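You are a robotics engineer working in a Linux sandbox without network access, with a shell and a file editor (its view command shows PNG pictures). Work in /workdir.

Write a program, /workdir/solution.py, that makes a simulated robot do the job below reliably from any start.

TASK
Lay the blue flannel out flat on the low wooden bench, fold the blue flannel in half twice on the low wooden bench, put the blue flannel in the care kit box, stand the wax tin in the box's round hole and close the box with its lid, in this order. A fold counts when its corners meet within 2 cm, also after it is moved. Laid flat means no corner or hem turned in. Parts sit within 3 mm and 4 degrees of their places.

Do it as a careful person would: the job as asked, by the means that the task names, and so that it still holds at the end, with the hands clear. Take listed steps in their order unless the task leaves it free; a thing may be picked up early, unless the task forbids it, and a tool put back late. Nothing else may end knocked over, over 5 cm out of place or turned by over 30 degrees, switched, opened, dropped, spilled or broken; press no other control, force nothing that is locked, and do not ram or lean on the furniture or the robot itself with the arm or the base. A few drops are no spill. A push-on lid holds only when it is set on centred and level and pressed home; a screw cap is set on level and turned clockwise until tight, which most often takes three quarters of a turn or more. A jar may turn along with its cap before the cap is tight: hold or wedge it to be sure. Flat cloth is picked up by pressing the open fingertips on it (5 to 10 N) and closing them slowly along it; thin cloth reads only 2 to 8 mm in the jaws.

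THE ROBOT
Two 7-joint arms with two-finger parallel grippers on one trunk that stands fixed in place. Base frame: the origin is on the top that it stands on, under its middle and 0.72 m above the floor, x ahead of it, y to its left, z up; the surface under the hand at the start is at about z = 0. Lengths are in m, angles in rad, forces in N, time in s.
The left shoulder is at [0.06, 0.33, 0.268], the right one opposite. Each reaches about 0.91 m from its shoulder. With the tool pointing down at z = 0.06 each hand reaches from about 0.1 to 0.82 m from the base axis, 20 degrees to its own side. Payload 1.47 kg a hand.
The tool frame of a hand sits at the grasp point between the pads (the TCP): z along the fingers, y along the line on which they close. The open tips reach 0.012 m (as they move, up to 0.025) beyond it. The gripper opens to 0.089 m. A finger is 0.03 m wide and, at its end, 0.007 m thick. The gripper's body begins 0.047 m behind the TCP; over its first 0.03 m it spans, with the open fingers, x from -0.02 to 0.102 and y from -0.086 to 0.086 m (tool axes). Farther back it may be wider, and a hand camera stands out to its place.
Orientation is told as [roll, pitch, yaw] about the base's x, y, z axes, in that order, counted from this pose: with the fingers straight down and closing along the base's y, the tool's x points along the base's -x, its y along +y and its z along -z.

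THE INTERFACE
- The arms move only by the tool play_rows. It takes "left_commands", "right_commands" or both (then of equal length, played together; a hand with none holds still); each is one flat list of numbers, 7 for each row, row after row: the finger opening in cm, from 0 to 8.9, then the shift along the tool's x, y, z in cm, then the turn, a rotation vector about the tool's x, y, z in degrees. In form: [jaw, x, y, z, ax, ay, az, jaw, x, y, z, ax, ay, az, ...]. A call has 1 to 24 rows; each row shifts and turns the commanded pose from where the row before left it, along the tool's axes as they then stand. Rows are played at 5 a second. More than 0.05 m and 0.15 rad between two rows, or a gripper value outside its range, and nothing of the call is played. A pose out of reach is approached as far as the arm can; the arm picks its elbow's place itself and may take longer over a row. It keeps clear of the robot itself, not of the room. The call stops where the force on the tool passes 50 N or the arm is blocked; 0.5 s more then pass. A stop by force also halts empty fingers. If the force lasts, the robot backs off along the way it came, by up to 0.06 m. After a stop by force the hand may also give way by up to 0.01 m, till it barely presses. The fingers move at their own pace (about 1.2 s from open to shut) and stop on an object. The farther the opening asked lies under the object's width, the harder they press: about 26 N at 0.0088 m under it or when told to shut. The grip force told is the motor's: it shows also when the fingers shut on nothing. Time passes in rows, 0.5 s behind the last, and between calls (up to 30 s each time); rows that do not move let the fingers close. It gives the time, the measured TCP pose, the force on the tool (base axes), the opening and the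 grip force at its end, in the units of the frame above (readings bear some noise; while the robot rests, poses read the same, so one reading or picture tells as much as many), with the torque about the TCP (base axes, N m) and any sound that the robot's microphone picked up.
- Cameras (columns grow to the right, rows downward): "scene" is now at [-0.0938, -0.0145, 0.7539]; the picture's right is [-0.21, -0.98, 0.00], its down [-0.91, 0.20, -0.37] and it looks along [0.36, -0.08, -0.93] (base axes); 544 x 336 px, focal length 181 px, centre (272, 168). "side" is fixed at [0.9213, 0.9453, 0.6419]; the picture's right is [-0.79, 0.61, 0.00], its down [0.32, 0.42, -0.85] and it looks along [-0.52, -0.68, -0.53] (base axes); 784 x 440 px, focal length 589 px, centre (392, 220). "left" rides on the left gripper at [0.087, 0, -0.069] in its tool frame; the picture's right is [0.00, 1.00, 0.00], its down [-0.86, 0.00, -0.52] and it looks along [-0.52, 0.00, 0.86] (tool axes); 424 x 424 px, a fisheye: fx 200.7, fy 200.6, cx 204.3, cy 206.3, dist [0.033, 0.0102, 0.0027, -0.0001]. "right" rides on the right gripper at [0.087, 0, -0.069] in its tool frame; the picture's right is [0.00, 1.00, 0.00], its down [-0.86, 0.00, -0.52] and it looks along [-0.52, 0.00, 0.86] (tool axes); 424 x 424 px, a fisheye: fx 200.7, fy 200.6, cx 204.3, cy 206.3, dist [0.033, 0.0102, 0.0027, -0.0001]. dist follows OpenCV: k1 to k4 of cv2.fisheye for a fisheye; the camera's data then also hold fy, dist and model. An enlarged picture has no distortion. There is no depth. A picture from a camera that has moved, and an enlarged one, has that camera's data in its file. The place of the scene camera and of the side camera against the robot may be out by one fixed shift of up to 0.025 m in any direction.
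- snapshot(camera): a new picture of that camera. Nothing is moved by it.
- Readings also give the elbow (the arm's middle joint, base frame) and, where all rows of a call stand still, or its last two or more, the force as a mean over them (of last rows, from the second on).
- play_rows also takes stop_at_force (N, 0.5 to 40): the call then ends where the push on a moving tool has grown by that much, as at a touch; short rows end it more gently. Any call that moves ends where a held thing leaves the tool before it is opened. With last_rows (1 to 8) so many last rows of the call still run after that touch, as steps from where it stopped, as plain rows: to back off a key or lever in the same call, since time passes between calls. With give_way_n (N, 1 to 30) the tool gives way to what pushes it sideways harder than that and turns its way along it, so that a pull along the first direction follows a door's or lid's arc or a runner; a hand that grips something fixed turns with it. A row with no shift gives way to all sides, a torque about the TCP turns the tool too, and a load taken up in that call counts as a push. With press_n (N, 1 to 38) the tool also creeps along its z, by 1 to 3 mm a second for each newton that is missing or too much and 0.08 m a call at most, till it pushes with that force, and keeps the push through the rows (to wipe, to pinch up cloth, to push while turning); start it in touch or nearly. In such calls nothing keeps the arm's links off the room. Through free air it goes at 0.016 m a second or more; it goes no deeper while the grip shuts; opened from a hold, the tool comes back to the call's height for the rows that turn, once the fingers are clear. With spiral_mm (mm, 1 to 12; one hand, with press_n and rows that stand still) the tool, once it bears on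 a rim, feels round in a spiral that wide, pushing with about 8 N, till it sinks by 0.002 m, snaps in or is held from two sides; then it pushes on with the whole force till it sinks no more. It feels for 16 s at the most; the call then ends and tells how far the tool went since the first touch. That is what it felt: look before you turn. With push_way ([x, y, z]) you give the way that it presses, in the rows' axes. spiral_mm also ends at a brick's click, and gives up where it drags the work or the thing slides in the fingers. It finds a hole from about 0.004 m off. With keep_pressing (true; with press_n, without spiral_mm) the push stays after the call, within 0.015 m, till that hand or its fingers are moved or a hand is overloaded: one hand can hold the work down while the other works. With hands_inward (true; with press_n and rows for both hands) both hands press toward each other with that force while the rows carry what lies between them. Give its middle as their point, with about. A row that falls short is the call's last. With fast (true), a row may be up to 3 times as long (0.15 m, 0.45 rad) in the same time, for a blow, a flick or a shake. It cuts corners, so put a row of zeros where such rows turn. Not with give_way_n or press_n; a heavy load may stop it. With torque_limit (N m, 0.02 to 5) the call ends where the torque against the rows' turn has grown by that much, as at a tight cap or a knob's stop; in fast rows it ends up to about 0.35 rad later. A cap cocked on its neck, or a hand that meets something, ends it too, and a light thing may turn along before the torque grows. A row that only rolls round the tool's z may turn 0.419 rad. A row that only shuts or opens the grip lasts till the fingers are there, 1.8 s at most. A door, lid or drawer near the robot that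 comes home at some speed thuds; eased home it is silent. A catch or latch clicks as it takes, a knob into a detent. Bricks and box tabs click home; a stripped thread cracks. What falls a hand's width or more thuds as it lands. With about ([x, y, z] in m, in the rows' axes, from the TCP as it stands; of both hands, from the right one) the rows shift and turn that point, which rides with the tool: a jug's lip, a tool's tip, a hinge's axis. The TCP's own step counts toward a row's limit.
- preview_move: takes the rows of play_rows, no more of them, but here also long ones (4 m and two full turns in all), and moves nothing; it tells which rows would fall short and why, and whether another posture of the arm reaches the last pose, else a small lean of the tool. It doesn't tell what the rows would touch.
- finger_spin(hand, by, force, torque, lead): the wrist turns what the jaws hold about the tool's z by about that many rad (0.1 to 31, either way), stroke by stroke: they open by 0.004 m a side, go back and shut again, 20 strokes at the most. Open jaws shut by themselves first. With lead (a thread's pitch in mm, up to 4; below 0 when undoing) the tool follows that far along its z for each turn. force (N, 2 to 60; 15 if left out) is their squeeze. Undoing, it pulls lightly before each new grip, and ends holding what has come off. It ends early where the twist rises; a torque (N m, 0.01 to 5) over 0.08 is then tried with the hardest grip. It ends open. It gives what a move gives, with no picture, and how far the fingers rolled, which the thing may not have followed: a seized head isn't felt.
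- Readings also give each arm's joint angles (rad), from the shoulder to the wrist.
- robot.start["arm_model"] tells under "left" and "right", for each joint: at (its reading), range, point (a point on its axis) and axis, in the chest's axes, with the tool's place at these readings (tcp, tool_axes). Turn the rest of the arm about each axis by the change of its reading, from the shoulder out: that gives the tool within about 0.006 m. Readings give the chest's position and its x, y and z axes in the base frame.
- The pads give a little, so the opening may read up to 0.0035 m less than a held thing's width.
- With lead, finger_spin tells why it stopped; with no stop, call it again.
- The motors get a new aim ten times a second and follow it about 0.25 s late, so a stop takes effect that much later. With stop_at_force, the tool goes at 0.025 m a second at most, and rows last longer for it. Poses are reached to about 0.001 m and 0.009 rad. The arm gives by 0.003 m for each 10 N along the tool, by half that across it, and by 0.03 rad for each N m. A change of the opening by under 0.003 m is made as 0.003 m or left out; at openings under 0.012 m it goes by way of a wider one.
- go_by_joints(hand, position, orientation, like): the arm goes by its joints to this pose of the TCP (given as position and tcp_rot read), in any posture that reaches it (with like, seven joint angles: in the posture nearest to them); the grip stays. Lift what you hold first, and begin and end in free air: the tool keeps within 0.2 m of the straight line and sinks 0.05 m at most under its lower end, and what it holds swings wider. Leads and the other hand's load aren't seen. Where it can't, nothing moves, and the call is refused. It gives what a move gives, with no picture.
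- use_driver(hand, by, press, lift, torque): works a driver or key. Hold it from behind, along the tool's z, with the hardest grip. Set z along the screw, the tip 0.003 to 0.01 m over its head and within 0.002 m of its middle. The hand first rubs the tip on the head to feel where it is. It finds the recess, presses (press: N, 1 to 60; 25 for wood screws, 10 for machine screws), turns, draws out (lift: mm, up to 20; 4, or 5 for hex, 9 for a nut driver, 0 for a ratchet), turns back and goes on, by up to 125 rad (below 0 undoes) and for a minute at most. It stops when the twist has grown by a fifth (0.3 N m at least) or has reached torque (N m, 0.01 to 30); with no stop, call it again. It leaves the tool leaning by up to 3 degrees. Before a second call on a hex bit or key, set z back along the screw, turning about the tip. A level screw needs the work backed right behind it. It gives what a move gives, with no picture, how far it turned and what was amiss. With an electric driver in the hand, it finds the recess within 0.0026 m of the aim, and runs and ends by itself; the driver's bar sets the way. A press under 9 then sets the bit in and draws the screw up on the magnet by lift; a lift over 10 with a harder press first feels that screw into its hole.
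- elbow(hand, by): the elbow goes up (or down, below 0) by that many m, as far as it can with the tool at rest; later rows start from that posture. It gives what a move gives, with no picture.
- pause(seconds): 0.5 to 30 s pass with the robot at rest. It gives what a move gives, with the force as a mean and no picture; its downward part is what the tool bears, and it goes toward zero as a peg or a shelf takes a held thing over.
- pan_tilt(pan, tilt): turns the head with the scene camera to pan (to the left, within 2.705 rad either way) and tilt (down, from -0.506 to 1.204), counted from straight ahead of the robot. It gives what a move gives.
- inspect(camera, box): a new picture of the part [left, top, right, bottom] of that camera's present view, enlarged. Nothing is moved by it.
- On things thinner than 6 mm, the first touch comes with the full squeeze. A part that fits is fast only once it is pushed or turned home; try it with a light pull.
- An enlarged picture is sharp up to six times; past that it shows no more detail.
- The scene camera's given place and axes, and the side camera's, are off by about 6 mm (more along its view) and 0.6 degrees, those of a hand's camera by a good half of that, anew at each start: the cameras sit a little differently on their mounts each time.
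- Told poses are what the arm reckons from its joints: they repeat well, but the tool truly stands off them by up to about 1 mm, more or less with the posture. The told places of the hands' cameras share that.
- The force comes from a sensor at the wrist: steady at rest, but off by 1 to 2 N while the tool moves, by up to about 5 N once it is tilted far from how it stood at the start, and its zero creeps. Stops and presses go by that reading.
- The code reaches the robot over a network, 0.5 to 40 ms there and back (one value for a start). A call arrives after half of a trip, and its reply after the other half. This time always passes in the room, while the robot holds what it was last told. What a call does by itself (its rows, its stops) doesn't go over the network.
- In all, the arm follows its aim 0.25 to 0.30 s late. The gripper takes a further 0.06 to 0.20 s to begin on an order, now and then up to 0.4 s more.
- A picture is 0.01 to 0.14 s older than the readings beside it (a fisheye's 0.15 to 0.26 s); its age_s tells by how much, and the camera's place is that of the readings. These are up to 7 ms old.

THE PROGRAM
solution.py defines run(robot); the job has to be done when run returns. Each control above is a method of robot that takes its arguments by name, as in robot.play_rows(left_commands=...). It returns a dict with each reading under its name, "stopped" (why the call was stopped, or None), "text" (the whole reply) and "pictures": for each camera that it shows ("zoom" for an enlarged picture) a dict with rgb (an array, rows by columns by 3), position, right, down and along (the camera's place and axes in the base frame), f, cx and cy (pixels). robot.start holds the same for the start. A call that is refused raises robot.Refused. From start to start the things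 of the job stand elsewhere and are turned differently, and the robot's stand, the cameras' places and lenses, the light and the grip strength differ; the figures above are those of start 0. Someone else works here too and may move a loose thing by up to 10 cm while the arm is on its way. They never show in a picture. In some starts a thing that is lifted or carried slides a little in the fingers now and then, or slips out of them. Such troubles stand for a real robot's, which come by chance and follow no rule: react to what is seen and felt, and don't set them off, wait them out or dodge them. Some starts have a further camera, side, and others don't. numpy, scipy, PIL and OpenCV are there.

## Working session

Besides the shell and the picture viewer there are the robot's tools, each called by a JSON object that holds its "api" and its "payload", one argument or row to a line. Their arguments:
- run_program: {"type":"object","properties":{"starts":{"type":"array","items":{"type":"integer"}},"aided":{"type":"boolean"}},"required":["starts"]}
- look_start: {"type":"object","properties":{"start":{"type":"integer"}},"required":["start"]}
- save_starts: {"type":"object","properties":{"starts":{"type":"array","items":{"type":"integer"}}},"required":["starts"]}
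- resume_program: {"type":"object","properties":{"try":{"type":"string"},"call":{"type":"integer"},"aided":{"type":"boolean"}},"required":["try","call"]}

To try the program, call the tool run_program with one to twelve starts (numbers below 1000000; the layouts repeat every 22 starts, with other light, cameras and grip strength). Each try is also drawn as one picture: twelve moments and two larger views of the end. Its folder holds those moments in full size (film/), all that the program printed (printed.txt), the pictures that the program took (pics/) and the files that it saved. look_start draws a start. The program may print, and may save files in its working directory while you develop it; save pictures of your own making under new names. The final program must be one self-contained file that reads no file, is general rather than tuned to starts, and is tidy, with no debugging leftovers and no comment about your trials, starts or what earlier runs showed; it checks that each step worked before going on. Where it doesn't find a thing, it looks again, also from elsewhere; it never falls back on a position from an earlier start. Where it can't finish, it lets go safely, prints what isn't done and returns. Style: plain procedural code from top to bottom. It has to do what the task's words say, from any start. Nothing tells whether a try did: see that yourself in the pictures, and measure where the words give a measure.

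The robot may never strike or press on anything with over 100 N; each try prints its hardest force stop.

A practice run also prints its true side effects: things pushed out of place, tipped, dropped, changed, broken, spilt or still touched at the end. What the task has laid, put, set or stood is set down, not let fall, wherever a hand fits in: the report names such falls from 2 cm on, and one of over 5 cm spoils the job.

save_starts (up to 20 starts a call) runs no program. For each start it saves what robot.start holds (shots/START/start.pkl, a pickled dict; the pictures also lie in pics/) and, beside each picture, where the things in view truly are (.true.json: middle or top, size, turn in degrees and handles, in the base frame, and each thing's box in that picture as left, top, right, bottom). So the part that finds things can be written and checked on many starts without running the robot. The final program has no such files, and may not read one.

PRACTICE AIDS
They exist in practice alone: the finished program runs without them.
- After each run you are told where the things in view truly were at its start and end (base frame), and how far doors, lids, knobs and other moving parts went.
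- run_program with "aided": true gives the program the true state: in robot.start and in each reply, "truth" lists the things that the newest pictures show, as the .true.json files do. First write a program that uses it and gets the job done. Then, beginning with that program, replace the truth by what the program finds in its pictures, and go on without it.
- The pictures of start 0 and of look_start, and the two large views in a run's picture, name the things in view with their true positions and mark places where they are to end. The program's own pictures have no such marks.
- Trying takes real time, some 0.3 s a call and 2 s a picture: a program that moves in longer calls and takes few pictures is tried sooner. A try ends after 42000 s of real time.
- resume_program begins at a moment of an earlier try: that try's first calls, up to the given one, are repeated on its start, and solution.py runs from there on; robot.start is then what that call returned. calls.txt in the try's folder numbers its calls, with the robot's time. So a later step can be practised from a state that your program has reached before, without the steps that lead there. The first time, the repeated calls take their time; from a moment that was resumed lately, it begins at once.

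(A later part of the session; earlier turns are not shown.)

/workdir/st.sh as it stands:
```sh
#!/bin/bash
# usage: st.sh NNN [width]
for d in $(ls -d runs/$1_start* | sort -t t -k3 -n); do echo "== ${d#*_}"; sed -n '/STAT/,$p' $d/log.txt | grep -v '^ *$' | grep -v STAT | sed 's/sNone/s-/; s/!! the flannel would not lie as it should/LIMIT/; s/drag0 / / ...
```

```bash
cd /workdir; cat src/clothvis.py src/plan.py
```

```text
# ---------------------------------------------------------------- seeing the flannel

def tints(image):
    """Logarithms of green to red and of blue to green: colour, whatever the brightness."""
    image = cv2.GaussianBlur(image, (0, 0), 0.8) + 3
    return np.log(image[..., 1] / image[..., 0]), np.log(image[..., 2] / image[..., 1])


def cloth_mask(image, valid, least_blue):
    """The flannel in a top view: the bluish patch that holds the most plain blue."""
    green, blue = tints(image)
    core = valid & (blue > 0.03) & (green + blue > 0.15) & (image[..., 2] > 25)
    loose = (valid & (blue > least_blue) & (green + blue > -0.12)).astype(np.uint8)
    count, labels = cv2.connectedComponents(cv2.morphologyEx(loose, cv2.MORPH_OPEN, np.ones((2, 2))) & loose, connectivity=4)
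    votes = np.bincount(labels[core], minlength=count)
    votes[0] = 0
    if votes.max() < 300:
        return np.zeros_like(loose)
    mask = cv2.dilate((labels == votes.argmax()).astype(np.uint8), np.ones((3, 3))) & loose
    outlines = cv2.findContours(mask, cv2.RETR_EXTERNAL, cv2.CHAIN_APPROX_NONE)[0]
    return cv2.drawContours(np.zeros_like(mask), [max(outlines, key=cv2.contourArea)], -1, 1, cv2.FILLED)


def outline_of(mask, points):
    """The outline of a mask in the base frame, counter-clockwise, a point every millimetre."""
    cells = max(cv2.findContours(mask, cv2.RETR_EXTERNAL, cv2.CHAIN_APPROX_NONE)[0], key=len)[:, 0]
    line = gaussian_filter1d(points[cells[:, 1], cells[:, 0], :2], 1.0, axis=0, mode="wrap")
    if cross(line, np.roll(line, -1, 0)).sum() < 0:
        line = line[::-1]
    line = np.vstack([line, line[:1]])
    run = np.r_[0, np.cumsum(np.linalg.norm(np.diff(line, axis=0), axis=1))]
    at = np.arange(0, run[-1], 0.001)
    return np.stack([np.interp(at, run, line[:, 0]), np.interp(at, run, line[:, 1])], 1)


def cross(a, b):
    return a[..., 0] * b[..., 1] - a[..., 1] * b[..., 0]


def unit(v):
    return np.asarray(v, float) / (np.linalg.norm(v) + 1e-12)


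def fit_line(points):
    """Middle, direction (from the first point to the last) and scatter of a run of points."""
    middle = points.mean(0)
    _, spread, axes = np.linalg.svd(points - middle, full_matrices=False)
    return middle, axes[0] * np.sign(axes[0] @ (points[-1] - points[0])), spread[1] / np.sqrt(len(points))


def meet(p, d, q, e):
    return p + d * cross(q - p, e) / (cross(d, e) + 1e-12)


def cloth_view(pic, centre, half=0.3, z=0.002):
    """What one picture shows of the flannel, or None."""
    image, valid, points = top_view(pic, centre, half, z)
    least_blue = -0.13
    if "box" in AT:
        least_blue = np.where(point_gaps(points[..., :2], footprint("box")) < 0.004, 0.06, least_blue)
    mask = cloth_mask(image, valid, least_blue)
    if mask.sum() < 3000:
        return None
    outline = outline_of(mask, points)
    cells = np.round((outline - points[0, 0, :2]) / 0.001).astype(int).clip(0, len(mask) - 1)
    rim = cv2.erode(valid.astype(np.uint8), np.ones((7, 7)), borderValue=0)[cells[:, 0], cells[:, 1]] == 0
    return {"pic": pic, "eye": frame(pic)[0], "mask": mask, "points": points, "outline": outline, "rim": rim,
            "whole": not rim.any(), "area": mask.sum() * 1e-6, "centre": points[mask > 0][:, :2].mean(0)}


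def straight_run(line, k, way):
    """The outline as it leaves its point k one way: a place on it, its direction, and for how many millimetres it is straight."""
    middle, direction, _ = fit_line(line[(k + way * np.arange(3, 17)) % len(line)])
    for length in range(20, 64, 4):
        longer = fit_line(line[(k + way * np.arange(3, length + 1)) % len(line)])
        if longer[2] > 0.0006 + 4e-6 * length:
            return middle, direction, length - 4
        if length <= 32:
            middle, direction, _ = longer
    return middle, direction, 60


def tips_of(view):
    """The pointed places of the outline, each with the two hems that leave it, counter-clockwise first."""
    line = view["outline"]
    back, ahead = line - np.roll(line, 9, 0), np.roll(line, -9, 0) - line
    turn = np.arctan2(cross(back, ahead), (back * ahead).sum(1))
    tips = []
    for k in np.flatnonzero((turn > 0.65) & (turn == maximum_filter1d(turn, 17, mode="wrap")) & ~view["rim"]):
        (p, d, run_d), (q, e, run_e) = straight_run(line, k, 1), straight_run(line, k, -1)
        point, angle = meet(p, d, q, e), np.degrees(np.arccos(np.clip(d @ e, -1, 1)))
        blunt = np.linalg.norm(point - line[k])
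        doubt = max(angle - 95, 0) / 25 + 600 * min(blunt, 0.01) - min(run_d, run_e) / 60
        tips.append({"point": point if blunt < 0.008 else line[k], "hems": np.array([d, e]), "runs": (run_d, run_e), "doubt": doubt, "eye": view["eye"]})
    return tips


def crossing(eyes, points):
    """Where the rays from these eyes through these points of the bench meet, and by how much they miss each other."""
    ways = np.c_[points, np.full(len(points), 0.002)] - eyes
    ways /= np.linalg.norm(ways, axis=1)[:, None]
    across = np.eye(3) - ways[:, :, None] * ways[:, None]
    point = np.linalg.solve(across.sum(0) + np.diag([0, 0, 1e-4]), np.einsum("kij,kj->i", across, eyes))
    return point, np.linalg.norm(np.einsum("kij,kj->ki", across, point - eyes), axis=1).max()


def likely_corners(views):
    """The tips that several views show, the least doubtful first: a true corner lies on the bench, square and with straight
    hems, and the end of a fold doesn't."""
    groups = []
    for tip in sorted((tip for view in views for tip in tips_of(view)), key=lambda tip: tip["doubt"]):
        for group in groups:
            if (np.linalg.norm(group[0]["point"] - tip["point"]) < 0.014 and unit(group[0]["hems"].sum(0)) @ unit(tip["hems"].sum(0)) > 0.7
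                    and not any(np.allclose(known["eye"], tip["eye"]) for known in group)):
                group.append(tip)
                break
        else:
            groups.append([tip])
    corners = []
    for group in (group for group in groups if len(group) > 1):
        every = {key: np.array([tip[key] for tip in group]) for key in group[0]}
        point, miss = crossing(every["eye"], every["point"])
        doubt = np.median(every["doubt"]) + 250 * np.clip(point[2], 0.002, 0.014) + 500 * miss + len(views) - len(group) - 1
        corners.append({"point": point[:2], "hems": np.array([unit(hem) for hem in np.median(every["hems"], 0)]),
                        "runs": np.median(every["runs"], 0), "doubt": doubt})
    return sorted(corners, key=lambda corner: corner["doubt"])


def neighbours(corners, outline):
    """Pairs of corners that one hem may join, the likeliest first; each corner's side tells which of its hems that is."""
    line = gaussian_filter1d(outline, 4.0, axis=0, mode="wrap")
    at = [np.linalg.norm(line - corner["point"], axis=1).argmin() for corner in corners]
    pairs = []
    for (a, start), (b, end) in permutations(zip(corners, at), 2):
        count, chord = (end - start) % len(line), b["point"] - a["point"]
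        path = np.vstack([a["point"], np.roll(line, -start, 0)[:count + 1], b["point"]])
        length, apart = np.linalg.norm(np.diff(path, axis=0), axis=1).sum(), np.linalg.norm(chord)
        straight = ramp(apart, 0.22, 0.27) * ramp(np.abs(cross(unit(chord), path - a["point"])).max(), 0.035, 0.015)
        passed = sum(max(3.5 - corner["doubt"], 0) for corner, k in zip(corners, at) if 15 < (k - start) % len(line) < count - 15)
        misfit = max(length - 0.305, 0) * 60 + max(0.22 - length, 0) * 30 + max(apart - 0.3, 0) * 200
        pairs.append((a["doubt"] + b["doubt"] + misfit + passed - 3 * straight, dict(a, side=0), dict(b, side=1)))
    return sorted(pairs, key=lambda pair: pair[0])


def frame_of(view):
    """The corners of the smallest rectangle round the outline, counter-clockwise."""
    rough = cv2.boxPoints(cv2.minAreaRect((view["outline"] * 1000).astype(np.float32))).astype(float) / 1000
    return rough if cross(rough[1] - rough[0], rough[2] - rough[1]) > 0 else rough[::-1]


def corners_of(view):
    """The four tips of a flannel that lies squarely, counter-clockwise."""
    line, rough, corners = view["outline"], frame_of(view), []
    for k in range(4):
        way = unit(unit(rough[k] - rough[k - 1]) + unit(rough[k] - rough[k - 3]))
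        far = line @ way
        tip = line[far > far.max() - 0.002].mean(0)
        corners.append(tip + way * (far.max() + 0.0013 - tip @ way))
    return np.array(corners)


def bluntness(view):
    """How far the outline stays, at its worst corner, from where the two edges next to that corner would meet."""
    line, rough, gaps = view["outline"], frame_of(view), []
    for k in range(4):
        ways = [unit(rough[k - 3] - rough[k]), unit(rough[k - 1] - rough[k])]
        edges = []
        for way, inward in (ways, ways[::-1]):
            along, inside = (line - rough[k]) @ way, (line - rough[k]) @ inward
            near = (along > 0.018) & (along < 0.07) & (inside < np.minimum(0.8 * along, 0.035))
            edges += fit_line(line[near])[:2] if near.sum() > 15 else (rough[k], way)
        gaps.append(np.linalg.norm(line - meet(*edges), axis=1).min())
    return max(gaps)


def side_lengths(corners):
    return np.linalg.norm(np.roll(corners, -1, 0) - corners, axis=1)


def squarely(view):
    """Whether the outline has four corners and not much besides."""
    return bluntness(view) < 0.012 and inside(corners_of(view), view["outline"]) > -0.032


def folds_shown(view, lenient=False):
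    """How many neat folds the outline tells of: 0 where the flannel lies flat, None where it is neither flat nor neatly folded."""
    sides, share, gap = np.sort(side_lengths(corners_of(view))), view["area"] / SIDE**2, bluntness(view)
    short, long = np.sort(side_lengths(frame_of(view))[:2])
    log("shape", "share %.3f" % share, sides, "rect %.3f %.3f gap %.4f" % (short, long, gap))
    if share > 0.965 and sides[0] > 0.286 - 0.004 * lenient and gap < 0.008:
        return 0
    if 0.47 < share and short < 0.157 and 0.29 < sides[2] and long < 0.31 and gap < 0.01:
        return 1
    if 0.235 < share and long < 0.163 and gap < 0.012:
        return 2
    return None

# ---------------------------------------------------------------- where to work

def rectangle(centre, yaw, size):
    """Corners, counter-clockwise."""
    a, b = heading(yaw) * size[0] / 2, left_of(heading(yaw)) * size[1] / 2
    return np.asarray(centre)[..., None, :2] + np.stack([a + b, b - a, -a - b, a - b], -2)


def outside(shape, other):
    """How far the points of other lie beyond the best-parting edge of a convex, counter-clockwise shape."""
    edges = np.roll(shape, -1, -2) - shape
    edges = edges / np.linalg.norm(edges, axis=-1, keepdims=True)
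    return cross(other[..., None, :, :] - shape[..., :, None, :], edges[..., :, None, :]).min(-1).max(-1)


def inside(shape, other):
    """How far all points of other lie within a convex, counter-clockwise shape."""
    edges = np.roll(shape, -1, 0) - shape
    return (cross(edges[:, None], other[..., None, :, :] - shape[:, None]) / np.linalg.norm(edges, axis=1)[:, None]).min((-2, -1))


def shapes_gap(a, b):
    return np.maximum(outside(a, b), outside(b, a))


def footprint(name):
    return rectangle(AT[name], AT[name][2], BOX)


def things():
    """The outlines of all that stands on the bench but the flannel."""
    return [footprint("box"), footprint("lid"), rectangle(AT["tin"], 0, (2 * TIN_RADIUS,) * 2), rectangle((0, 0), 0, (0.18, 0.12)),
            *(rectangle(SHOULDER[hand], 0, (0.13, 0.13)) for hand in HANDS)]


def clearance(shapes):
    """How far convex shapes stay from the things on the bench, and inside the part of it that those things mark out."""
    bench = cv2.convexHull(np.vstack(things()).astype(np.float32))[:, 0].astype(float)
    return np.min([0.02 + inside(bench, shapes)] + [shapes_gap(shapes, thing) for thing in things()], 0)


def finger_room(p):
    """The gap between the fingers of a hand that stands on the bench and the things on it."""
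    return min(shapes_gap(rectangle(p, p[3], (0.03, p[6] + 0.02)), thing) for thing in things())


def point_gaps(points, shape):
    """How far each point lies outside a convex, counter-clockwise shape."""
    return outside(shape, points[..., None, :])


def places(yaws):
    """A grid of places in front of the robot, each with all these directions."""
    x, y, yaw = (g.ravel() for g in np.meshgrid(np.arange(0.24, 0.56, 0.01), np.arange(-0.3, 0.31, 0.01), yaws))
    return np.stack([x, y], 1), heading(yaw)


def work_place(trailing):
    """Where to lay the flannel: its middle and the direction from the right hand to the left. trailing is +1 where the
    flannel is to lie to the left of that direction, else -1."""
    centre, along = places(np.radians(np.arange(0, 181, 7.5)))
    across = along * SIDE / 2
    ahead = left_of(across)
    front, rear = (1.3, 1.0) if trailing > 0 else (1.0, 1.3)
    room = clearance(centre[:, None] + np.stack([across + front * ahead, front * ahead - across, -across - rear * ahead, across - rear * ahead], 1))
    back = trailing * ahead
    arms = np.min([pair_room(centre + 0.9 * across + k * back, centre - 0.9 * across + k * back) for k in (1.5, -0.9)], 0)
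    for hand, sign in zip(HANDS, (1, -1)):
        arms = np.minimum(arms, 0.665 - np.linalg.norm(centre + 0.9 * sign * across + 1.5 * back - SHOULDER[hand], axis=1))
    best = (np.minimum(room, arms + 0.015) + 0.1 * np.minimum(arms, 0.05) + 0.1 * np.minimum(room, 0.05)).argmax()
    log("work place", centre[best], along[best], "room", room[best], "arms", arms[best])
    return centre[best], along[best]


def drag_end(hand, anchor, start):
    """Where a hand can drag the flannel to, away from the anchor, so that it trails over free bench within the other hand's reach."""
    way = heading(np.radians(np.arange(0, 360, 5)))
    end, tail, side = anchor + 0.37 * way, anchor + 0.1 * way, 0.07 * left_of(way)
    room = clearance(np.stack([end + side, tail + side, tail - side, end - side], 1))
    arms = pair_room(end, tail) if hand == "left" else pair_room(tail, end)
    best = (np.minimum(np.minimum(room, arms), 0.03) - 0.05 * np.linalg.norm(end - start, axis=1)).argmax()
    log("drag end", hand, anchor, end[best], room[best], arms[best])
    return end[best]


def spun(vectors, turn):
    vectors = np.asarray(vectors)
    return vectors[..., :1] * heading(turn) + vectors[..., 1:] * left_of(heading(turn))


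def arm_room(paths, period):
    """The room for both arms and wrists along paths, given by stop and by choice. The hands may be turned by whole periods."""
    rooms = [pair_room(*(paths[hand][..., :2] + 0.3 * toward_of(paths[hand]) for hand in HANDS)).min(0)]
    for hand, path in paths.items():
        turns = wrist_turn(hand, path)
        rooms.append(0.12 * (2.85 - np.ptp(turns, axis=0) / 2 - np.abs(wrap((turns.max(0) + turns.min(0)) / 2, period))))
    return np.min(rooms, 0)


def side_by_side(ends, across):
    """The grips for the second fold, at the two long edges of the doubled flannel. The hands turn their cameras away from
    each other and lean outward, so that the pads' outer corners bear on the edges."""
    return {hand: pose(ends[hand] - 0.017 * sign * across, 0.012, angle_of(-sign * across), 0.045, 0.25 * sign * across) for hand, sign in zip(HANDS, (1, -1))}


def second_room(middle, across):
    """The room for the grips of the second fold; across leads from the right hand to the left."""
    grips = side_by_side({"left": middle + SIDE / 4 * across, "right": middle - SIDE / 4 * across}, across)
    return arm_room({hand: grip[None] for hand, grip in grips.items()}, 2 * np.pi)


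def before_second(middle, way):
    """How well a first fold that lies here suits the second."""
    return np.minimum(np.maximum(second_room(middle, way), second_room(middle, -way)), 0.025)


def way_into_box():
    """The middle of the felt, and the way to it over the box's near wall."""
    forward = heading(AT["box"][2])
    return AT["box"][:2] - 0.035 * left_of(forward), forward * np.sign(forward @ AT["box"][:2])


def before_box(middle, way):
    """How well a second fold that lies here suits being drawn into the box by its crease."""
    felt, forward = way_into_box()
    return 0.15 * np.minimum(((felt - 0.17 * forward - middle) * way).sum(-1), 0.08) + 0.015 * way @ forward


def crease_ahead(grips):
    """How far ahead of the middle of a fold the fingertips lay it down: the gathered ridge lies down beyond them."""
    return SIDE / 4 + 0.0145 - grips["left"][6] / 2


def landing_place(grips, landing, outlook):
    """Where to lay a fold down: its middle, the way from there to its crease, and how far the hands turn meanwhile."""
    pivot, across = (grips["left"][:2] + grips["right"][:2]) / 2, grips["left"][:2] - grips["right"][:2]
    turns = angle_of(across) + np.radians(np.arange(-67.5, 68, 7.5))
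    middle, way = places(np.r_[turns - np.pi / 2, turns + np.pi / 2])
    turn, length = wrap(angle_of(left_of(way)) - angle_of(across), np.pi), np.linalg.norm(across) + 0.03
    paths = {hand: np.array([np.broadcast_to(grip, (len(turn), 7))] + [
        pose(middle + (crease_ahead(grips) - behind) * way + spun(grip[:2] - pivot, turn), z, grip[3] + turn, 0, spun(toward_of(grip), turn) + tip * way)
        for behind, z, tip in (landing[0], (-0.03, 0.01, landing[-1][2]))]) for hand, grip in grips.items()}
    rooms = np.array([clearance(rectangle(middle - 0.01 * way, angle_of(way), (0.2, length))),
                      shapes_gap(rectangle(middle + 0.1 * way, angle_of(way), (0.14, length)), footprint("box")),
                      arm_room(paths, 2 * np.pi if length < 0.2 else np.pi)])
    best = (2 * np.minimum(rooms.min(0), 0.02) + 0.1 * np.minimum(rooms, 0.06).sum(0) + outlook(middle, way) - 0.003 * np.abs(turn)).argmax()
    log("landing", middle[best], "way %.0f turn %.0f" % (np.degrees(angle_of(way[best])), np.degrees(turn[best])), rooms[:, best], outlook(middle[best], way[best]).round(3))
    return middle[best], way[best], turn[best]
```

```bash
cd /workdir; cat f2err.py; python3 f2err.py 039 038 037; ./st.sh 039 280 | grep -E "^==|s2 |^runs|039" | cut -c1-200 | head -70
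```

```text
# signed corner places after second folds: f2err.py NNN...
exec(open('/workdir/dev.py').read())
import re,ast
for r in sys.argv[1:]:
 for d in sorted(glob.glob(f'runs/{r}_start*'),key=lambda d:int(d.split('start')[1])):
    prev=None; way=None; V=''
    for l in open(d+'/log.txt'):
        if "'bias2'" in l: V=re.search(r"'bias2': [\d.]+",l)[0]
        m=re.search(r'landing \[.*\] way (-?\d+)',l)
        if m: way=heading(np.radians(float(m[1])))
        if 'shape' in l: shape=l.split('shape')[1].strip()
        m=re.search(r'(seen \w+|fold landed|box landed|scoop lifted) true (\[\[.*\]\])',l)
        if not m: continue
        oc=np.array(ast.literal_eval(m[2]))
        if np.linalg.norm(oc[:,None]-oc[None],axis=-1).max()<.07 and way is not None:
            q=oc[:,:2]-oc[:,:2].mean(0)
            w=way if oc[:,0].mean()<.55 else heading(np.pi/4)
            print(d[5:],V[9:],l[1:7],m[1][:11].ljust(11),' '.join('%d:(%3.0f %3.0f z%2.0f)'%(k,-1000*q[k]@w,1000*q[k]@left_of(w),1000*oc[k,2]) for k in range(4)),'max %.0f'%(1000*np.linalg.norm(oc[:,None]-oc[None],axis=-1).max()), shape[-32:] if 'seen' in m[1] else '')
039_start2 0.0  336.2 fold landed 0:(  4   2 z 3) 1:(  2  -4 z 2) 2:( -6  -1 z 1) 3:(  1   3 z 7) max 10 
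039_start2 0.0  345.9 seen 2      0:(  4   2 z 3) 1:(  1  -4 z 2) 2:( -7  -0 z 1) 3:(  2   2 z 7) max 11 566] rect 0.156 0.158 gap 0.0021
039_start2 0.0  359.9 scoop lifte 0:(  6   1 z 3) 1:(  3  -4 z 2) 2:( -4  -1 z 1) 3:( -5   4 z 6) max 13 
039_start2 0.0  365.1 box landed  0:(  8  -1 z10) 1:(  4  -2 z 8) 2:( -0   1 z 7) 3:(-11   2 z12) max 20 
039_start2 0.0  370.8 seen 2      0:(  7  -1 z10) 1:(  4  -2 z 8) 2:( -0   1 z 7) 3:(-11   3 z11) max 19 556] rect 0.151 0.157 gap 0.0044
039_start3 0.0  311.4 fold landed 0:(  2 -12 z11) 1:(-27   4 z 1) 2:( 11   4 z 1) 3:( 14   3 z 7) max 42 
039_start3 0.0  323.5 seen None   0:(  1 -12 z12) 1:(-28   4 z 1) 2:( 12   4 z 1) 3:( 15   3 z 8) max 43 585] rect 0.157 0.169 gap 0.0135
039_start6 0.0  290.6 fold landed 0:( 14  -6 z 1) 1:( -1  -1 z 2) 2:(-18   7 z 2) 3:(  5   0 z 5) max 35 
039_start6 0.0  299.7 seen None   0:( 14  -6 z 1) 1:( -1  -2 z 2) 2:(-18   7 z 2) 3:(  5   1 z 5) max 35 646] rect 0.160 0.165 gap 0.0076
039_start9 0.0  255.4 fold landed 0:(  4   1 z 6) 1:(  2  -3 z 4) 2:( -7   4 z 2) 3:(  1  -2 z 9) max 12 
039_start9 0.0  265.0 seen 2      0:(  4   1 z 6) 1:(  2  -3 z 4) 2:( -7   4 z 2) 3:(  1  -1 z 9) max 12 553] rect 0.154 0.156 gap 0.0101
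039_start9 0.0  278.3 scoop lifte 0:(  4   1 z 6) 1:(  2  -4 z 4) 2:( -6   5 z 2) 3:( -0  -2 z 9) max 12 
039_start9 0.0  283.4 box landed  0:(  2   1 z11) 1:( -1  -1 z 9) 2:( -2   6 z 7) 3:(  1  -6 z14) max 15 
039_start9 0.0  289.4 seen None   0:(  2   0 z11) 1:( -1  -1 z 9) 2:( -2   6 z 7) 3:(  1  -6 z14) max 14 499] rect 0.150 0.153 gap 0.0135
039_start10 0.0  371.4 fold landed 0:(  3   1 z 2) 1:( -2  -2 z 2) 2:( -4  -0 z 1) 3:(  2   1 z 6) max 8 
039_start10 0.0  382.4 seen 2      0:(  3   2 z 2) 1:( -2  -2 z 2) 2:( -4  -0 z 1) 3:(  2   0 z 7) max 8 54 ] rect 0.152 0.156 gap 0.0033
039_start10 0.0  397.6 scoop lifte 0:(  6   1 z 2) 1:(  1  -2 z 2) 2:( -2   0 z 1) 3:( -5   1 z10) max 14 
039_start10 0.0  403.0 box landed  0:(  7   1 z 9) 1:(  4  -4 z 8) 2:(  1   2 z 7) 3:(-11   1 z15) max 19 
039_start10 0.0  409.1 seen 2      0:(  8   1 z 9) 1:(  3  -4 z 8) 2:(  1   2 z 7) 3:(-11   1 z15) max 20 547] rect 0.150 0.158 gap 0.0050
039_start13 0.0  238.1 fold landed 0:(  4   2 z 4) 1:(  1  -5 z 2) 2:( -6   4 z 1) 3:(  1  -1 z 9) max 12 
039_start13 0.0  248.7 seen 2      0:(  4   2 z 4) 1:(  1  -5 z 2) 2:( -6   4 z 2) 3:(  1  -1 z 9) max 11 572] rect 0.157 0.158 gap 0.0049
039_start13 0.0  261.7 scoop lifte 0:(  4   1 z 4) 1:(  1  -5 z 2) 2:( -5   4 z 1) 3:(  1  -1 z 8) max 11 
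039_start13 0.0  266.6 box landed  0:(  2   2 z 9) 1:(  0  -3 z 8) 2:( -5   4 z 6) 3:(  2  -4 z13) max 13 
039_start13 0.0  272.8 seen 2      0:(  2   2 z 9) 1:(  0  -3 z 8) 2:( -5   4 z 6) 3:(  2  -4 z13) max 13 518] rect 0.152 0.157 gap 0.0072
039_start16 0.0  276.8 fold landed 0:(  4   4 z 5) 1:(  6  -1 z 3) 2:( -4   2 z 2) 3:( -7  -6 z19) max 21 
039_start16 0.0  287.7 seen 2      0:(  4   3 z 5) 1:(  7  -0 z 3) 2:( -4   2 z 2) 3:( -6  -5 z19) max 21 533] rect 0.152 0.156 gap 0.0032
039_start16 0.0  301.4 scoop lifte 0:(  8   2 z 5) 1:( 10  -1 z 3) 2:( -1   1 z 2) 3:(-16  -2 z18) max 30 
039_start16 0.0  306.6 box landed  0:( 11   1 z11) 1:( 11   1 z 9) 2:(  1   2 z 7) 3:(-22  -4 z23) max 36 
039_start16 0.0  312.5 seen 2      0:( 10   1 z11) 1:( 10   1 z 9) 2:(  1   2 z 7) 3:(-21  -3 z23) max 35 571] rect 0.150 0.158 gap 0.0061
039_start17 0.0  283.3 fold landed 0:( -0  -2 z14) 1:(-11  -4 z 1) 2:( -4  -4 z 1) 3:( 15  11 z 9) max 32 
039_start17 0.0  297.0 seen None   0:( -0  -2 z14) 1:(-11  -4 z 1) 2:( -4  -4 z 1) 3:( 15  11 z 9) max 32 679] rect 0.160 0.170 gap 0.0146
039_start19 0.0  234.4 fold landed 0:(  2   4 z 3) 1:( -0  -5 z 2) 2:( -4   1 z 1) 3:(  2  -0 z 8) max 9 
039_start19 0.0  244.8 seen 2      0:(  3   4 z 3) 1:( -1  -5 z 2) 2:( -4   1 z 1) 3:(  2  -0 z 8) max 10 532] rect 0.152 0.156 gap 0.0038
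039_start19 0.0  257.9 scoop lifte 0:(  6   3 z 3) 1:(  2  -6 z 2) 2:( -1   0 z 1) 3:( -6   2 z 8) max 13 
039_start19 0.0  262.9 box landed  0:(  5   2 z 9) 1:(  3  -5 z 8) 2:(  3  -1 z 6) 3:(-11   4 z12) max 18 
039_start19 0.0  268.6 seen 2      0:(  5   2 z 9) 1:(  3  -5 z 8) 2:(  2  -1 z 6) 3:(-10   4 z12) max 17 493] rect 0.152 0.152 gap 0.0055
039_start21 0.0  247.8 fold landed 0:(  3   2 z 1) 1:(  2  -4 z 1) 2:( -6   4 z 1) 3:(  1  -2 z 8) max 12 
039_start21 0.0  257.6 seen 2      0:(  4   2 z 1) 1:(  2  -4 z 1) 2:( -7   4 z 1) 3:(  1  -2 z 8) max 12 538] rect 0.151 0.154 gap 0.0036
039_start21 0.0  273.2 scoop lifte 0:(  7   1 z 1) 1:(  4  -5 z 1) 2:( -4   3 z 1) 3:( -7   0 z 8) max 16 
039_start21 0.0  278.2 box landed  0:(  7   1 z 8) 1:(  5  -2 z 7) 2:(  0   5 z 7) 3:(-12  -3 z11) max 19 
039_start21 0.0  284.7 seen 2      0:(  6   1 z 8) 1:(  5  -2 z 7) 2:( -0   4 z 6) 3:(-10  -3 z12) max 17 519] rect 0.152 0.153 gap 0.0059
038_start4 0.0  282.4 fold landed 0:( -2   7 z 2) 1:( 14 -15 z 2) 2:(-11   4 z 1) 3:( -1   4 z 5) max 31 
038_start4 0.0  292.8 seen 2      0:( -1   7 z 1) 1:( 13 -16 z 2) 2:(-11   4 z 1) 3:( -2   5 z 5) max 31 518] rect 0.157 0.164 gap 0.0119
038_start4 0.0  316.9 scoop lifte 0:( -5   7 z 2) 1:( 17 -15 z 2) 2:( -8   3 z 1) 3:( -4   5 z 5) max 31 
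038_start4 0.0  322.1 box landed  0:( -8   4 z 8) 1:( 17  -9 z 8) 2:( -4   6 z 6) 3:( -6  -1 z12) max 28 
038_start4 0.0  328.5 seen 2      0:( -7   5 z 8) 1:( 17 -10 z 8) 2:( -4   5 z 6) 3:( -5  -0 z12) max 28 632] rect 0.152 0.164 gap 0.0085
038_start12 0.0  250.4 fold landed 0:( 13 -10 z 1) 1:( -3  -2 z 2) 2:(-10   7 z 1) 3:( -0   4 z 2) max 28 
038_start12 0.0  260.5 seen None   0:( 13 -10 z 1) 1:( -2  -1 z 3) 2:(-10   7 z 1) 3:( -1   3 z 4) max 28 587] rect 0.160 0.165 gap 0.0158
038_start13 0.0  255.7 fold landed 0:(  4  -1 z 3) 1:(  2  -1 z 1) 2:( -9   6 z 1) 3:(  2  -3 z 7) max 15 
038_start13 0.0  267.4 seen 2      0:(  4  -0 z 3) 1:(  2  -2 z 1) 2:( -8   5 z 1) 3:(  2  -4 z 7) max 15 554] rect 0.155 0.156 gap 0.0076
038_start13 0.0  289.9 scoop lifte 0:(  5  -2 z 3) 1:(  3  -2 z 2) 2:( -7   5 z 1) 3:( -1  -2 z 7) max 14 
038_start13 0.0  295.0 box landed  0:(  9  -3 z 7) 1:(  6   0 z 7) 2:( -8   5 z 6) 3:( -7  -3 z13) max 18 
038_start13 0.0  301.6 seen 2      0:(  8  -3 z 7) 1:(  6  -1 z 7) 2:( -8   6 z 6) 3:( -6  -3 z13) max 18 603] rect 0.151 0.161 gap 0.0071
038_start14 0.0  288.8 fold landed 0:( -2   2 z 3) 1:( 14  -8 z 2) 2:( -8   9 z 2) 3:( -3  -3 z 7) max 28 
038_start14 0.0  299.1 seen None   0:( -2   2 z 3) 1:( 13  -8 z 2) 2:( -8   9 z 2) 3:( -3  -3 z 8) max 28 672] rect 0.162 0.167 gap 0.0130
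038_start18 0.0  239.6 fold landed 0:( 19 -23 z 1) 1:(-10  16 z11) 2:(-13  22 z 6) 3:(  4 -15 z 8) max 55 
038_start18 0.0  249.2 seen None   0:( 19 -23 z 1) 1:(-10  16 z11) 2:(-13  22 z 6) 3:(  4 -15 z 8) max 56 894] rect 0.163 0.189 gap 0.0036
038_start18 0.0  296.3 seen None   0:( 19 -22 z 1) 1:( -9  16 z11) 2:(-13  21 z 6) 3:(  3 -15 z 5) max 54 847] rect 0.161 0.186 gap 0.0016
038_start18 0.0  360.4 seen None   0:( 11 -33 z 3) 1:(  0  26 z10) 2:( -2  32 z 5) 3:(-10 -26 z 6) max 66 031] rect 0.168 0.203 gap 0.0014
038_start19 0.0  264.0 fold landed 0:(  6   2 z 3) 1:(  5  -3 z 1) 2:( -6   5 z 2) 3:( -4  -5 z19) max 20 
038_start19 0.0  273.8 seen 2      0:(  6   2 z 3) 1:(  5  -2 z 1) 2:( -7   5 z 2) 3:( -4  -4 z19) max 20 559] rect 0.156 0.157 gap 0.0055
038_start19 0.0  297.1 scoop lifte 0:(  6   1 z 3) 1:(  4  -2 z 2) 2:( -6   6 z 2) 3:( -4  -4 z19) max 20 
038_start19 0.0  302.1 box landed  0:(  3   1 z10) 1:(  2  -0 z 8) 2:(  1   5 z 7) 3:( -6  -7 z24) max 22 
038_start19 0.0  308.4 seen 2      0:(  3   1 z 9) 1:(  2  -1 z 8) 2:(  0   6 z 7) 3:( -6  -6 z24) max 22 505] rect 0.152 0.154 gap 0.0050
038_start20 0.0  446.4 fold landed 0:(  5  -3 z 8) 1:( -3  -4 z 9) 2:( -5  -2 z 3) 3:(  4   9 z 7) max 16 
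038_start20 0.0  461.4 seen 2      0:(  5  -3 z 8) 1:( -3  -4 z 9) 2:( -5  -2 z 3) 3:(  4   9 z 7) max 16 568] rect 0.155 0.158 gap 0.0019
038_start20 0.0  479.1 scoop lifte 0:(  7  -3 z10) 1:(-12  -5 z 6) 2:( -2  -3 z 4) 3:(  7  11 z 9) max 25 
038_start20 0.0  485.4 box landed  0:(  6  -1 z20) 1:(-14  -1 z13) 2:(  1  -4 z 9) 3:(  8   6 z14) max 23 
038_start21 0.0  487.3 fold landed 0:(  1   3 z 2) 1:(  2  -3 z 1) 2:( -7   0 z 1) 3:(  4  -0 z 2) max 11 
037_start3 0.005  365.8 fold landed 0:(  2  -4 z 6) 1:( 13   1 z 3) 2:(  7   8 z 1) 3:(-22  -5 z23) max 40 
037_start3 0.005  376.5 seen None   0:(  1  -3 z 6) 1:( 13   1 z 3) 2:(  7   8 z 1) 3:(-21  -6 z23) max 40 656] rect 0.160 0.167 gap 0.0063
037_start4 0.002  203.7 fold landed 0:( 14  -5 z 1) 1:( -2   1 z 5) 2:(-12   6 z 4) 3:( -0  -1 z 9) max 28 
037_start4 0.002  214.1 seen 2      0:( 14  -5 z 1) 1:( -2   1 z 5) 2:(-12   6 z 4) 3:(  0  -1 z 8) max 28 629] rect 0.158 0.162 gap 0.0083
037_start4 0.002  229.2 scoop lifte 0:( 14  -6 z 3) 1:( -2   0 z 6) 2:(-10   6 z 4) 3:( -3   0 z 8) max 27 
037_start4 0.002  234.6 box landed  0:( 11  -6 z 9) 1:(  2   5 z12) 2:( -3   8 z11) 3:(-10  -7 z13) max 22 
037_start4 0.002  240.6 seen 2      0:( 11  -6 z 9) 1:(  1   4 z12) 2:( -3   7 z11) 3:( -9  -5 z13) max 21 606] rect 0.155 0.159 gap 0.0101
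037_start5 0.005  246.8 fold landed 0:( -3  -3 z 6) 1:(  9   4 z 4) 2:( -1   9 z 4) 3:( -5  -9 z11) max 20 
037_start5 0.005  256.7 seen 2      0:( -3  -3 z 6) 1:(  9   4 z 5) 2:( -1   9 z 4) 3:( -5  -9 z11) max 19 583] rect 0.156 0.161 gap 0.0106
037_start5 0.005  273.3 scoop lifte 0:( -6  -3 z 6) 1:(  9   5 z 5) 2:(  4   7 z 3) 3:( -7  -9 z11) max 23 
037_start5 0.005  278.1 box landed  0:(-12  -1 z10) 1:( 11   4 z11) 2:( 11   4 z 7) 3:(-10  -8 z15) max 26 
037_start5 0.005  284.8 seen 2      0:(-11  -0 z11) 1:( 10   3 z11) 2:( 10   5 z 7) 3:( -9  -8 z15) max 25 624] rect 0.155 0.162 gap 0.0043
037_start7 0.005  244.9 fold landed 0:(  2  -7 z 4) 1:(  8   1 z 3) 2:(  3   6 z 1) 3:(-13   0 z 7) max 21 
037_start7 0.005  254.3 seen 2      0:(  3  -7 z 5) 1:(  7   1 z 3) 2:(  3   6 z 1) 3:(-12   0 z 7) max 20 601] rect 0.157 0.161 gap 0.0066
037_start7 0.005  268.1 scoop lifte 0:( -2  -5 z 4) 1:( 12   1 z 3) 2:(  9   6 z 1) 3:(-20  -2 z 7) max 33 
037_start7 0.005  273.4 box landed  0:( -7  -4 z 9) 1:( 16  -0 z 8) 2:( 14   5 z 6) 3:(-23  -1 z13) max 39 
037_start7 0.005  281.1 seen None   0:( -8  -4 z 9) 1:( 16   0 z 8) 2:( 14   4 z 6) 3:(-22  -1 z12) max 38 657] rect 0.153 0.166 gap 0.0035
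037_start10 0.002  343.1 fold landed 0:( 12  -6 z 1) 1:( -3   1 z 2) 2:( -9   7 z 2) 3:( -0  -2 z 7) max 26 
037_start10 0.002  352.2 seen 2      0:( 13  -6 z 1) 1:( -3   1 z 2) 2:( -9   7 z 2) 3:( -0  -2 z 7) max 26 632] rect 0.158 0.162 gap 0.0110
037_start10 0.002  369.3 scoop lifte 0:( 14  -6 z 1) 1:( -2   1 z 3) 2:( -8   8 z 3) 3:( -3  -3 z 7) max 26 
037_start10 0.002  374.6 box landed  0:( 10  -4 z10) 1:( -2   2 z 8) 2:( -2   5 z 6) 3:( -6  -3 z13) max 17 
037_start10 0.002  380.7 seen 2      0:( 10  -4 z10) 1:( -2   2 z 8) 2:( -2   5 z 6) 3:( -6  -3 z12) max 16 624] rect 0.151 0.160 gap 0.0075
037_start11 0.005  276.7 fold landed 0:(  2  -1 z 6) 1:( 10  -6 z 5) 2:(  6   2 z 3) 3:(-18   5 z 6) max 30 
037_start11 0.005  287.4 seen 2      0:(  2  -1 z 6) 1:(  9  -7 z 5) 2:(  6   3 z 3) 3:(-17   6 z 6) max 29 614] rect 0.156 0.160 gap 0.0052
037_start11 0.005  301.1 scoop lifte 0:( -3   1 z 5) 1:( 15  -7 z 6) 2:( 11   1 z 3) 3:(-23   5 z 7) max 40 
037_start11 0.005  306.3 box landed  0:( -8   2 z10) 1:( 17  -8 z14) 2:( 16   1 z10) 3:(-25   5 z12) max 44 
037_start11 0.005  312.6 seen 2      0:( -8   2 z10) 1:( 18  -8 z13) 2:( 16   1 z10) 3:(-26   4 z12) max 45 614] rect 0.155 0.162 gap 0.0026
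== start2
 346s s2 a0.28 [11] o0.27 z20: l10.1 l9.5 l10.5 
 371s s2 a0.26 [19] o0.28 z34: @373
== start3
== start6
== start9
 265s s2 a0.27 [12] o0.26 z20: l7.5 l4.3 l4.3 
== start10
 382s s2 a0.27 [8] o0.27 z13: l11.2 l11.2 l10.8 
 409s s2 a0.26 [20] o0.26 z31: @411
== start13
 249s s2 a0.28 [11] o0.27 z19: l4.8 l4.0 l4.0 
 273s s2 a0.27 [13] o0.26 z21: @275
== start15
== start16
 288s s2 a0.27 [21] o0.27 z19: l11.7 l11.1 l11.1 
 312s s2 a0.26 [35] o0.26 z34: @315
== start17
== start18
== start19
 245s s2 a0.27 [10] o0.27 z15: l4.8 l4.0 l4.0 
 269s s2 a0.26 [17] o0.27 z27: @271
== start21
 258s s2 a0.26 [12] o0.27 z14: l4.3 l4.0 l4.0 
 285s s2 a0.25 [17] o0.27 z23: @287
```

```bash
cd /workdir; cat src/motion.py
```

```text
# ---------------------------------------------------------------- moving
# A pose is [x, y, z, yaw, lean x, lean y, opening]: the place of the shut fingertips, the unwrapped turn about the
# vertical, a lean as a level rotation vector, and the finger opening.

STILL = np.array([0.003, 0.003, 0.003, 0.02, 0.02, 0.02])


def call(name, **arguments):
    try:
        reply = getattr(ROBOT["robot"], name)(**arguments)
    except ROBOT["robot"].Refused as refusal:
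        raise Trouble("refused: %s" % refusal)
    ROBOT.update(reply)
    note_call(name)
    return reply


def other(hand):
    return HANDS[hand == "left"]


def heading(angle):
    return np.stack([np.cos(angle), np.sin(angle)], -1)


def angle_of(v):
    return np.arctan2(v[..., 1], v[..., 0])


def wrap(angle, period=2 * np.pi):
    return (angle + period / 2) % period - period / 2


def left_of(v):
    return np.stack([-v[..., 1], v[..., 0]], -1)


def pose(xy, z, yaw, jaw, toward=(0.0, 0.0)):
    """toward: the level direction that the wrist leans to, as long as the lean in rad."""
    xy, toward = np.asarray(xy, float), np.asarray(toward)
    return np.stack(np.broadcast_arrays(xy[..., 0], xy[..., 1], z, yaw, -toward[..., 1], toward[..., 0], jaw), -1)


def toward_of(p):
    return -left_of(p[..., 4:6])


def tool_axes(p):
    return (Rot.from_rotvec([p[4], p[5], 0]) * Rot.from_euler("z", p[3])).as_matrix() @ FINGERS_DOWN


def pose_of(tip, axes, about, jaw):
    """The pose of fingertips with these tool axes, its yaw within half a turn of about."""
    lean = np.cross([0, 0, 1.0], -axes[:, 2])
    lean = unit(lean) * np.arctan2(np.linalg.norm(lean), -axes[2, 2])
    upright = Rot.from_rotvec(-lean).as_matrix() @ axes @ FINGERS_DOWN
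    return np.r_[tip, about + wrap(angle_of(upright[:2, 0]) - about), lean[:2], jaw]


def measured(hand):
    axes = Rot.from_euler("xyz", ROBOT[hand + "_tcp_rot"]).as_matrix() @ FINGERS_DOWN
    tip = np.array(ROBOT[hand + "_position"]) + TIP * axes[:, 2]
    wrist = ROBOT[hand + "_joint angles"][6] * (1 if hand == "left" else -1)
    return pose_of(tip, axes, angle_of(tip[:2] - SHOULDER[hand]) - np.pi + wrist, JAW[hand])


def width(hand):
    return ROBOT[hand + "_grip_width"]


def holds(hand):
    return JAW[hand] == 0 and width(hand) > 0.0008


def must(stopped):
    if stopped:
        raise Trouble(stopped)


def changed(p, xy=None, z=None, yaw=None, jaw=None, toward=None):
    return pose(p[:2] if xy is None else xy, p[2] if z is None else z, p[3] if yaw is None else yaw,
                p[6] if jaw is None else jaw, toward_of(p) if toward is None else toward)


def play(tracks, **options):
    """Plays rows of poses, one list for each hand that moves."""
    rows = {}
    for hand, track in tracks.items():
        track = [measured(hand)] + list(track)
        axes = [tool_axes(p) for p in track]
        tcp = [p[:3] - TIP * a[:, 2] for p, a in zip(track, axes)]
        rows[hand] = [[np.clip(track[k + 1][6], 0, OPEN) * 100, *(axes[k].T @ (tcp[k + 1] - tcp[k]) * 100),
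                       *Rot.from_matrix(axes[k].T @ axes[k + 1]).as_rotvec(degrees=True)] for k in range(len(track) - 1)]
    for first in range(0, len(rows[hand]), 24):
        part = {hand: np.round(r[first:first + 24], 4) for hand, r in rows.items()}
        reply = call("play_rows", **{hand + "_commands": r.ravel().tolist() for hand, r in part.items()}, **options)
        JAW.update({hand: r[-1, 0] / 100 for hand, r in part.items()})
        if reply["stopped"]:
            log("stopped", reply["stopped"])
            return reply["stopped"]
    for hand, track in tracks.items():
        if np.linalg.norm((measured(hand) - track[-1])[:3]) > 0.012 and "press_n" not in options:
            log("fell short", hand, track[-1], reply["text"])
            return "the %s hand fell short" % hand
    return None


def move(paths, step=0.04, turn=0.13, jaw_step=1.0, rest=0, **options):
    """Moves one hand or both through the given poses in straight lines; tells why it was stopped, if it was."""
    paths = {hand: np.vstack([measured(hand), path]) for hand, path in paths.items()}
    tracks = {hand: [] for hand in paths}
    steps = np.broadcast_to(step, len(next(iter(paths.values()))) - 1)
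    for k, length in enumerate(steps):
        count = 1
        for path in paths.values():
            d = path[k + 1] - path[k]
            count = max(count, np.linalg.norm(d[:3]) / length, np.linalg.norm(d[3:6]) / turn, abs(d[6]) / jaw_step)
        count = int(np.ceil(count - 1e-6))
        for hand, path in paths.items():
            tracks[hand] += list(np.linspace(path[k], path[k + 1], count + 1)[1:])
    return play({hand: track + track[-1:] * rest for hand, track in tracks.items()}, **options)


def segment_gap(a, b, c, d):
    """Distance between the segments ab and cd; below zero where they cross."""
    def to_segment(p, s, t):
        along = np.clip(((p - s) * (t - s)).sum(-1) / (((t - s) ** 2).sum(-1) + 1e-12), 0, 1)
        return np.linalg.norm(p - s - along[..., None] * (t - s), axis=-1)
    gap = np.minimum(np.minimum(to_segment(a, c, d), to_segment(b, c, d)), np.minimum(to_segment(c, a, b), to_segment(d, a, b)))
    crossing = (cross(b - a, c - a) * cross(b - a, d - a) < 0) & (cross(d - c, a - c) * cross(d - c, b - c) < 0)
    return np.where(crossing, -gap, gap)


def reach_room(hand, xy, leaning=0.0):
    """How far inside its working range a hand is at this place: upright, or reaching that much farther by leaning."""
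    out = np.linalg.norm(xy - SHOULDER[hand], axis=-1)
    return np.min([0.71 + leaning - out, out - 0.25, np.linalg.norm(xy - SHOULDER[other(hand)], axis=-1) - 0.19, np.linalg.norm(xy, axis=-1) - 0.16], 0)


def pair_room(left, right):
    apart = segment_gap(SHOULDER["left"], left, SHOULDER["right"], right) - 0.10
    return np.minimum(np.minimum(reach_room("left", left), reach_room("right", right)), apart)


def hand_balls(hand, p):
    """Balls that enclose a hand and its forearm: centres and radii."""
    linkage = 0.025 + p[6] / 2
    local = np.array([[0, 0, -0.015, 0.02], [0, linkage, -0.06, 0.02], [0, -linkage, -0.06, 0.02], [0, 0.02, -0.1, 0.04],
                      [0, -0.02, -0.1, 0.04], [0, 0.02, -0.14, 0.04], [0, -0.02, -0.14, 0.04], [0, 0, -0.2, 0.047], [0, 0, -0.26, 0.05],
                      [0.094, 0, -0.11, 0.025], [0.06, 0, -0.135, 0.015], [-0.036, 0, -0.125, 0.023]])
    centres = p[:3] + local[:, :3] @ tool_axes(p).T
    back = np.r_[SHOULDER[hand], 0.55] - centres[8]
    forearm = centres[8] + np.outer([0.076, 0.15, 0.22, 0.29], unit(back))
    return np.vstack([centres, forearm]), np.r_[local[:, 3], [0.058] * 4]


def hands_gap(left, right):
    (a, ra), (b, rb) = hand_balls("left", left), hand_balls("right", right)
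    return (np.linalg.norm(a[:, None] - b[None], axis=-1) - ra[:, None] - rb[None]).min()


def way_gap(left, right):
    """The least gap between the hands along two paths that are followed together."""
    return min(hands_gap(a, b) for k in range(len(left) - 1)
               for a, b in zip(np.linspace(left[k], left[k + 1], 9), np.linspace(right[k], right[k + 1], 9)))


def wrist_turn(hand, p):
    """About how far the last joint is turned from its middle in a pose."""
    out = p[..., :2] - SHOULDER[hand]
    return p[..., 3] - angle_of(out) + np.pi - 1.6 * cross(out, toward_of(p)) / np.linalg.norm(out, axis=-1)


def wrist_room(hand, path):
    """How far the wrist stays from the ends of its turn along a path."""
    return 3.05 - np.abs(wrist_turn(hand, np.asarray(path))).max()


def leaned(hand, p):
    """The pose with the wrist leaned toward the shoulder as far as the reach asks."""
    out = p[:2] - SHOULDER[hand]
    short = np.linalg.norm(out) - (0.056 + np.sqrt(0.649**2 - (p[2] + 0.004) ** 2))
    return p if short <= 0 else changed(p, toward=-unit(out) * min(short / 0.24, 0.6))


def within_reach(hand, p):
    wrist = p[:3] - 0.325 * tool_axes(p)[:, 2]
    return np.hypot(np.linalg.norm(wrist[:2] - SHOULDER[hand]) - 0.076, wrist[2] - 0.321) < 0.645


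def turned(path, by):
    return np.asarray(path) + [0, 0, 0, by, 0, 0, 0]


def best_turn(hand, path, period=np.pi):
    """The path with the hand turned by whole periods so that the wrist has room and least to turn."""
    now = measured(hand)[3]
    choices = [turned(path, k * period) for k in range(-8, 9)]
    return min(choices, key=lambda c: abs(np.atleast_2d(c)[0, 3] - now) - 30 * min(wrist_room(hand, c) - 0.4, 0))


def best_turns(paths):
    """As best_turn for two hands, which also have to keep clear of each other; None where they can't. A hand that holds
    something stays turned as it is."""
    choices = {hand: [c for c in (turned(paths[hand], k * np.pi) for k in ([0] if holds(hand) else range(-5, 6))) if wrist_room(hand, c) > 0.1]
               for hand in HANDS}
    best, least = None, np.inf
    for left, right in product(choices["left"], choices["right"]):
        gap = way_gap(left, right)
        cost = -300 * min(gap - 0.025, 0) + sum(abs(c[0, 3] - measured(hand)[3]) - 20 * min(wrist_room(hand, c) - 0.4, 0)
                                                for hand, c in zip(HANDS, (left, right)))
        if gap > 0.004 and cost < least:
            best, least = {"left": left, "right": right}, cost
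    return best


def within_turn(hand, xy, yaw):
    toward = angle_of(xy - SHOULDER[hand])
    return np.clip(yaw, toward - 5.6, toward - 0.65)


def parked(hand):
    xy, now = SHOULDER[hand] + 0.33 * heading(-0.6 if hand == "right" else 0.45), measured(hand)
    return pose(xy, 0.2, within_turn(hand, xy, now[3]), now[6])


def arc(hand, start, end):
    """About the poses that a hand passes when its joints turn evenly from one pose to the other."""
    path, out = np.linspace(start, end, 12), np.array([start[:2], end[:2]]) - SHOULDER[hand]
    path[:, :2] = SHOULDER[hand] + np.linspace(*np.linalg.norm(out, axis=1), 12)[:, None] * heading(np.linspace(*angle_of(out), 12))
    return path


def go(hand, p):
    """Brings a hand to a pose by its joints, with the elbow above the line from the shoulder to the hand."""
    if (np.abs(p - measured(hand))[:6] < STILL).all() and abs(ROBOT[hand + "_joint angles"][2]) < 0.2:
        return
    axes, out, sign = tool_axes(p), angle_of(p[:2] - SHOULDER[hand]), -1 if hand == "left" else 1
    try:
        stopped = call("go_by_joints", hand=hand, position=(p[:3] - TIP * axes[:, 2]).tolist(),
                       orientation=Rot.from_matrix(axes @ FINGERS_DOWN).as_euler("xyz").tolist(),
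                       like=[sign * out, 0.1, 0, 2.1, 0, 0.9, sign * (out - p[3] - np.pi)])["stopped"]
    except Trouble as refusal:
        log("refused", hand, p, refusal)
        STAT.append("refused")
        stopped = move({hand: arc(hand, measured(hand), changed(p, jaw=JAW[hand]))[1:]})
    if stopped:
        raise Trouble("the %s hand was stopped on its way: %s" % (hand, stopped))


def route_gap(route):
    """The least gap between the hands when they go to these poses one after the other."""
    at, least = {hand: measured(hand) for hand in HANDS}, np.inf
    for hand, goal in route:
        for at[hand] in arc(hand, at[hand], goal)[1:]:
            least = min(least, hands_gap(at["left"], at["right"]))
    return least


def travel(goals):
    """Brings hands to new poses, well above the bench and clear of each other. An empty hand that has no goal steps aside."""
    goals = {**{hand: parked(hand) for hand in HANDS if not holds(hand)}, **goals}
    legs, aside = list(goals.items()), [(hand, parked(hand)) for hand in goals]
    routes = [before + after for before in ([], aside[:1], aside[1:], aside, aside[::-1]) for after in (legs, legs[::-1])]
    now = {hand: measured(hand) for hand in HANDS}
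    last = hands_gap(*({**now, **goals}[hand] for hand in HANDS))
    route = max(routes, key=lambda route: min(route_gap(route), 0.03, last - 0.002))
    if route_gap(route) < min(0.0, hands_gap(now["left"], now["right"]) - 0.002):
        raise Trouble("the hands would meet")
    for hand, goal in route:
        go(hand, goal)


def picture(camera, box=None):
    reply = call("snapshot", camera=camera) if box is None else call("inspect", camera=camera, box=[int(v) for v in box])
    pic = dict(reply["pictures"][camera if box is None else "zoom"], camera=camera)
    note_picture(pic)
    return pic


def enlarged(pic, points):
    """A new, enlarged picture of the part of a camera's present view that holds these points."""
    uv = project(pic, points)
    size = np.clip(np.ptp(uv, axis=0).max(), 72, 420)
    corner = np.clip((uv.min(0) + uv.max(0) - size) / 2, 0, 423 - size)
    return picture(pic["camera"], [*corner, *(corner.astype(int) + int(size))])


def look_pose(hand, xy, height, yaw, ahead=None, aside=0.0):
    """The pose that holds the hand's camera at this height with the place that far ahead of it and to its left, or as near
    to that as the robot's own body allows."""
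    ahead = 0.13 * height if ahead is None else ahead
    xy = xy + (0.087 - ahead) * heading(yaw) - aside * left_of(heading(yaw))
    for post, least in ((np.zeros(2), 0.17), (SHOULDER[other(hand)], 0.23), (SHOULDER[hand], 0.25)):
        xy = post + unit(xy - post) * max(np.linalg.norm(xy - post), least)
    return leaned(hand, pose(xy, height - 0.094, within_turn(hand, xy, yaw), OPEN))


def look_from(hand, p):
    travel({hand: p})
    play({hand: [changed(measured(hand), jaw=OPEN)]})
    return picture(hand)


def look_down(xy, height, yaw=None, **offsets):
    """A picture from the left hand above a place."""
    xy = np.asarray(xy, float)[:2]
    yaw = within_turn("left", xy, measured("left")[3] if yaw is None else yaw)
    return look_from("left", look_pose("left", xy, height, yaw, **offsets))
```

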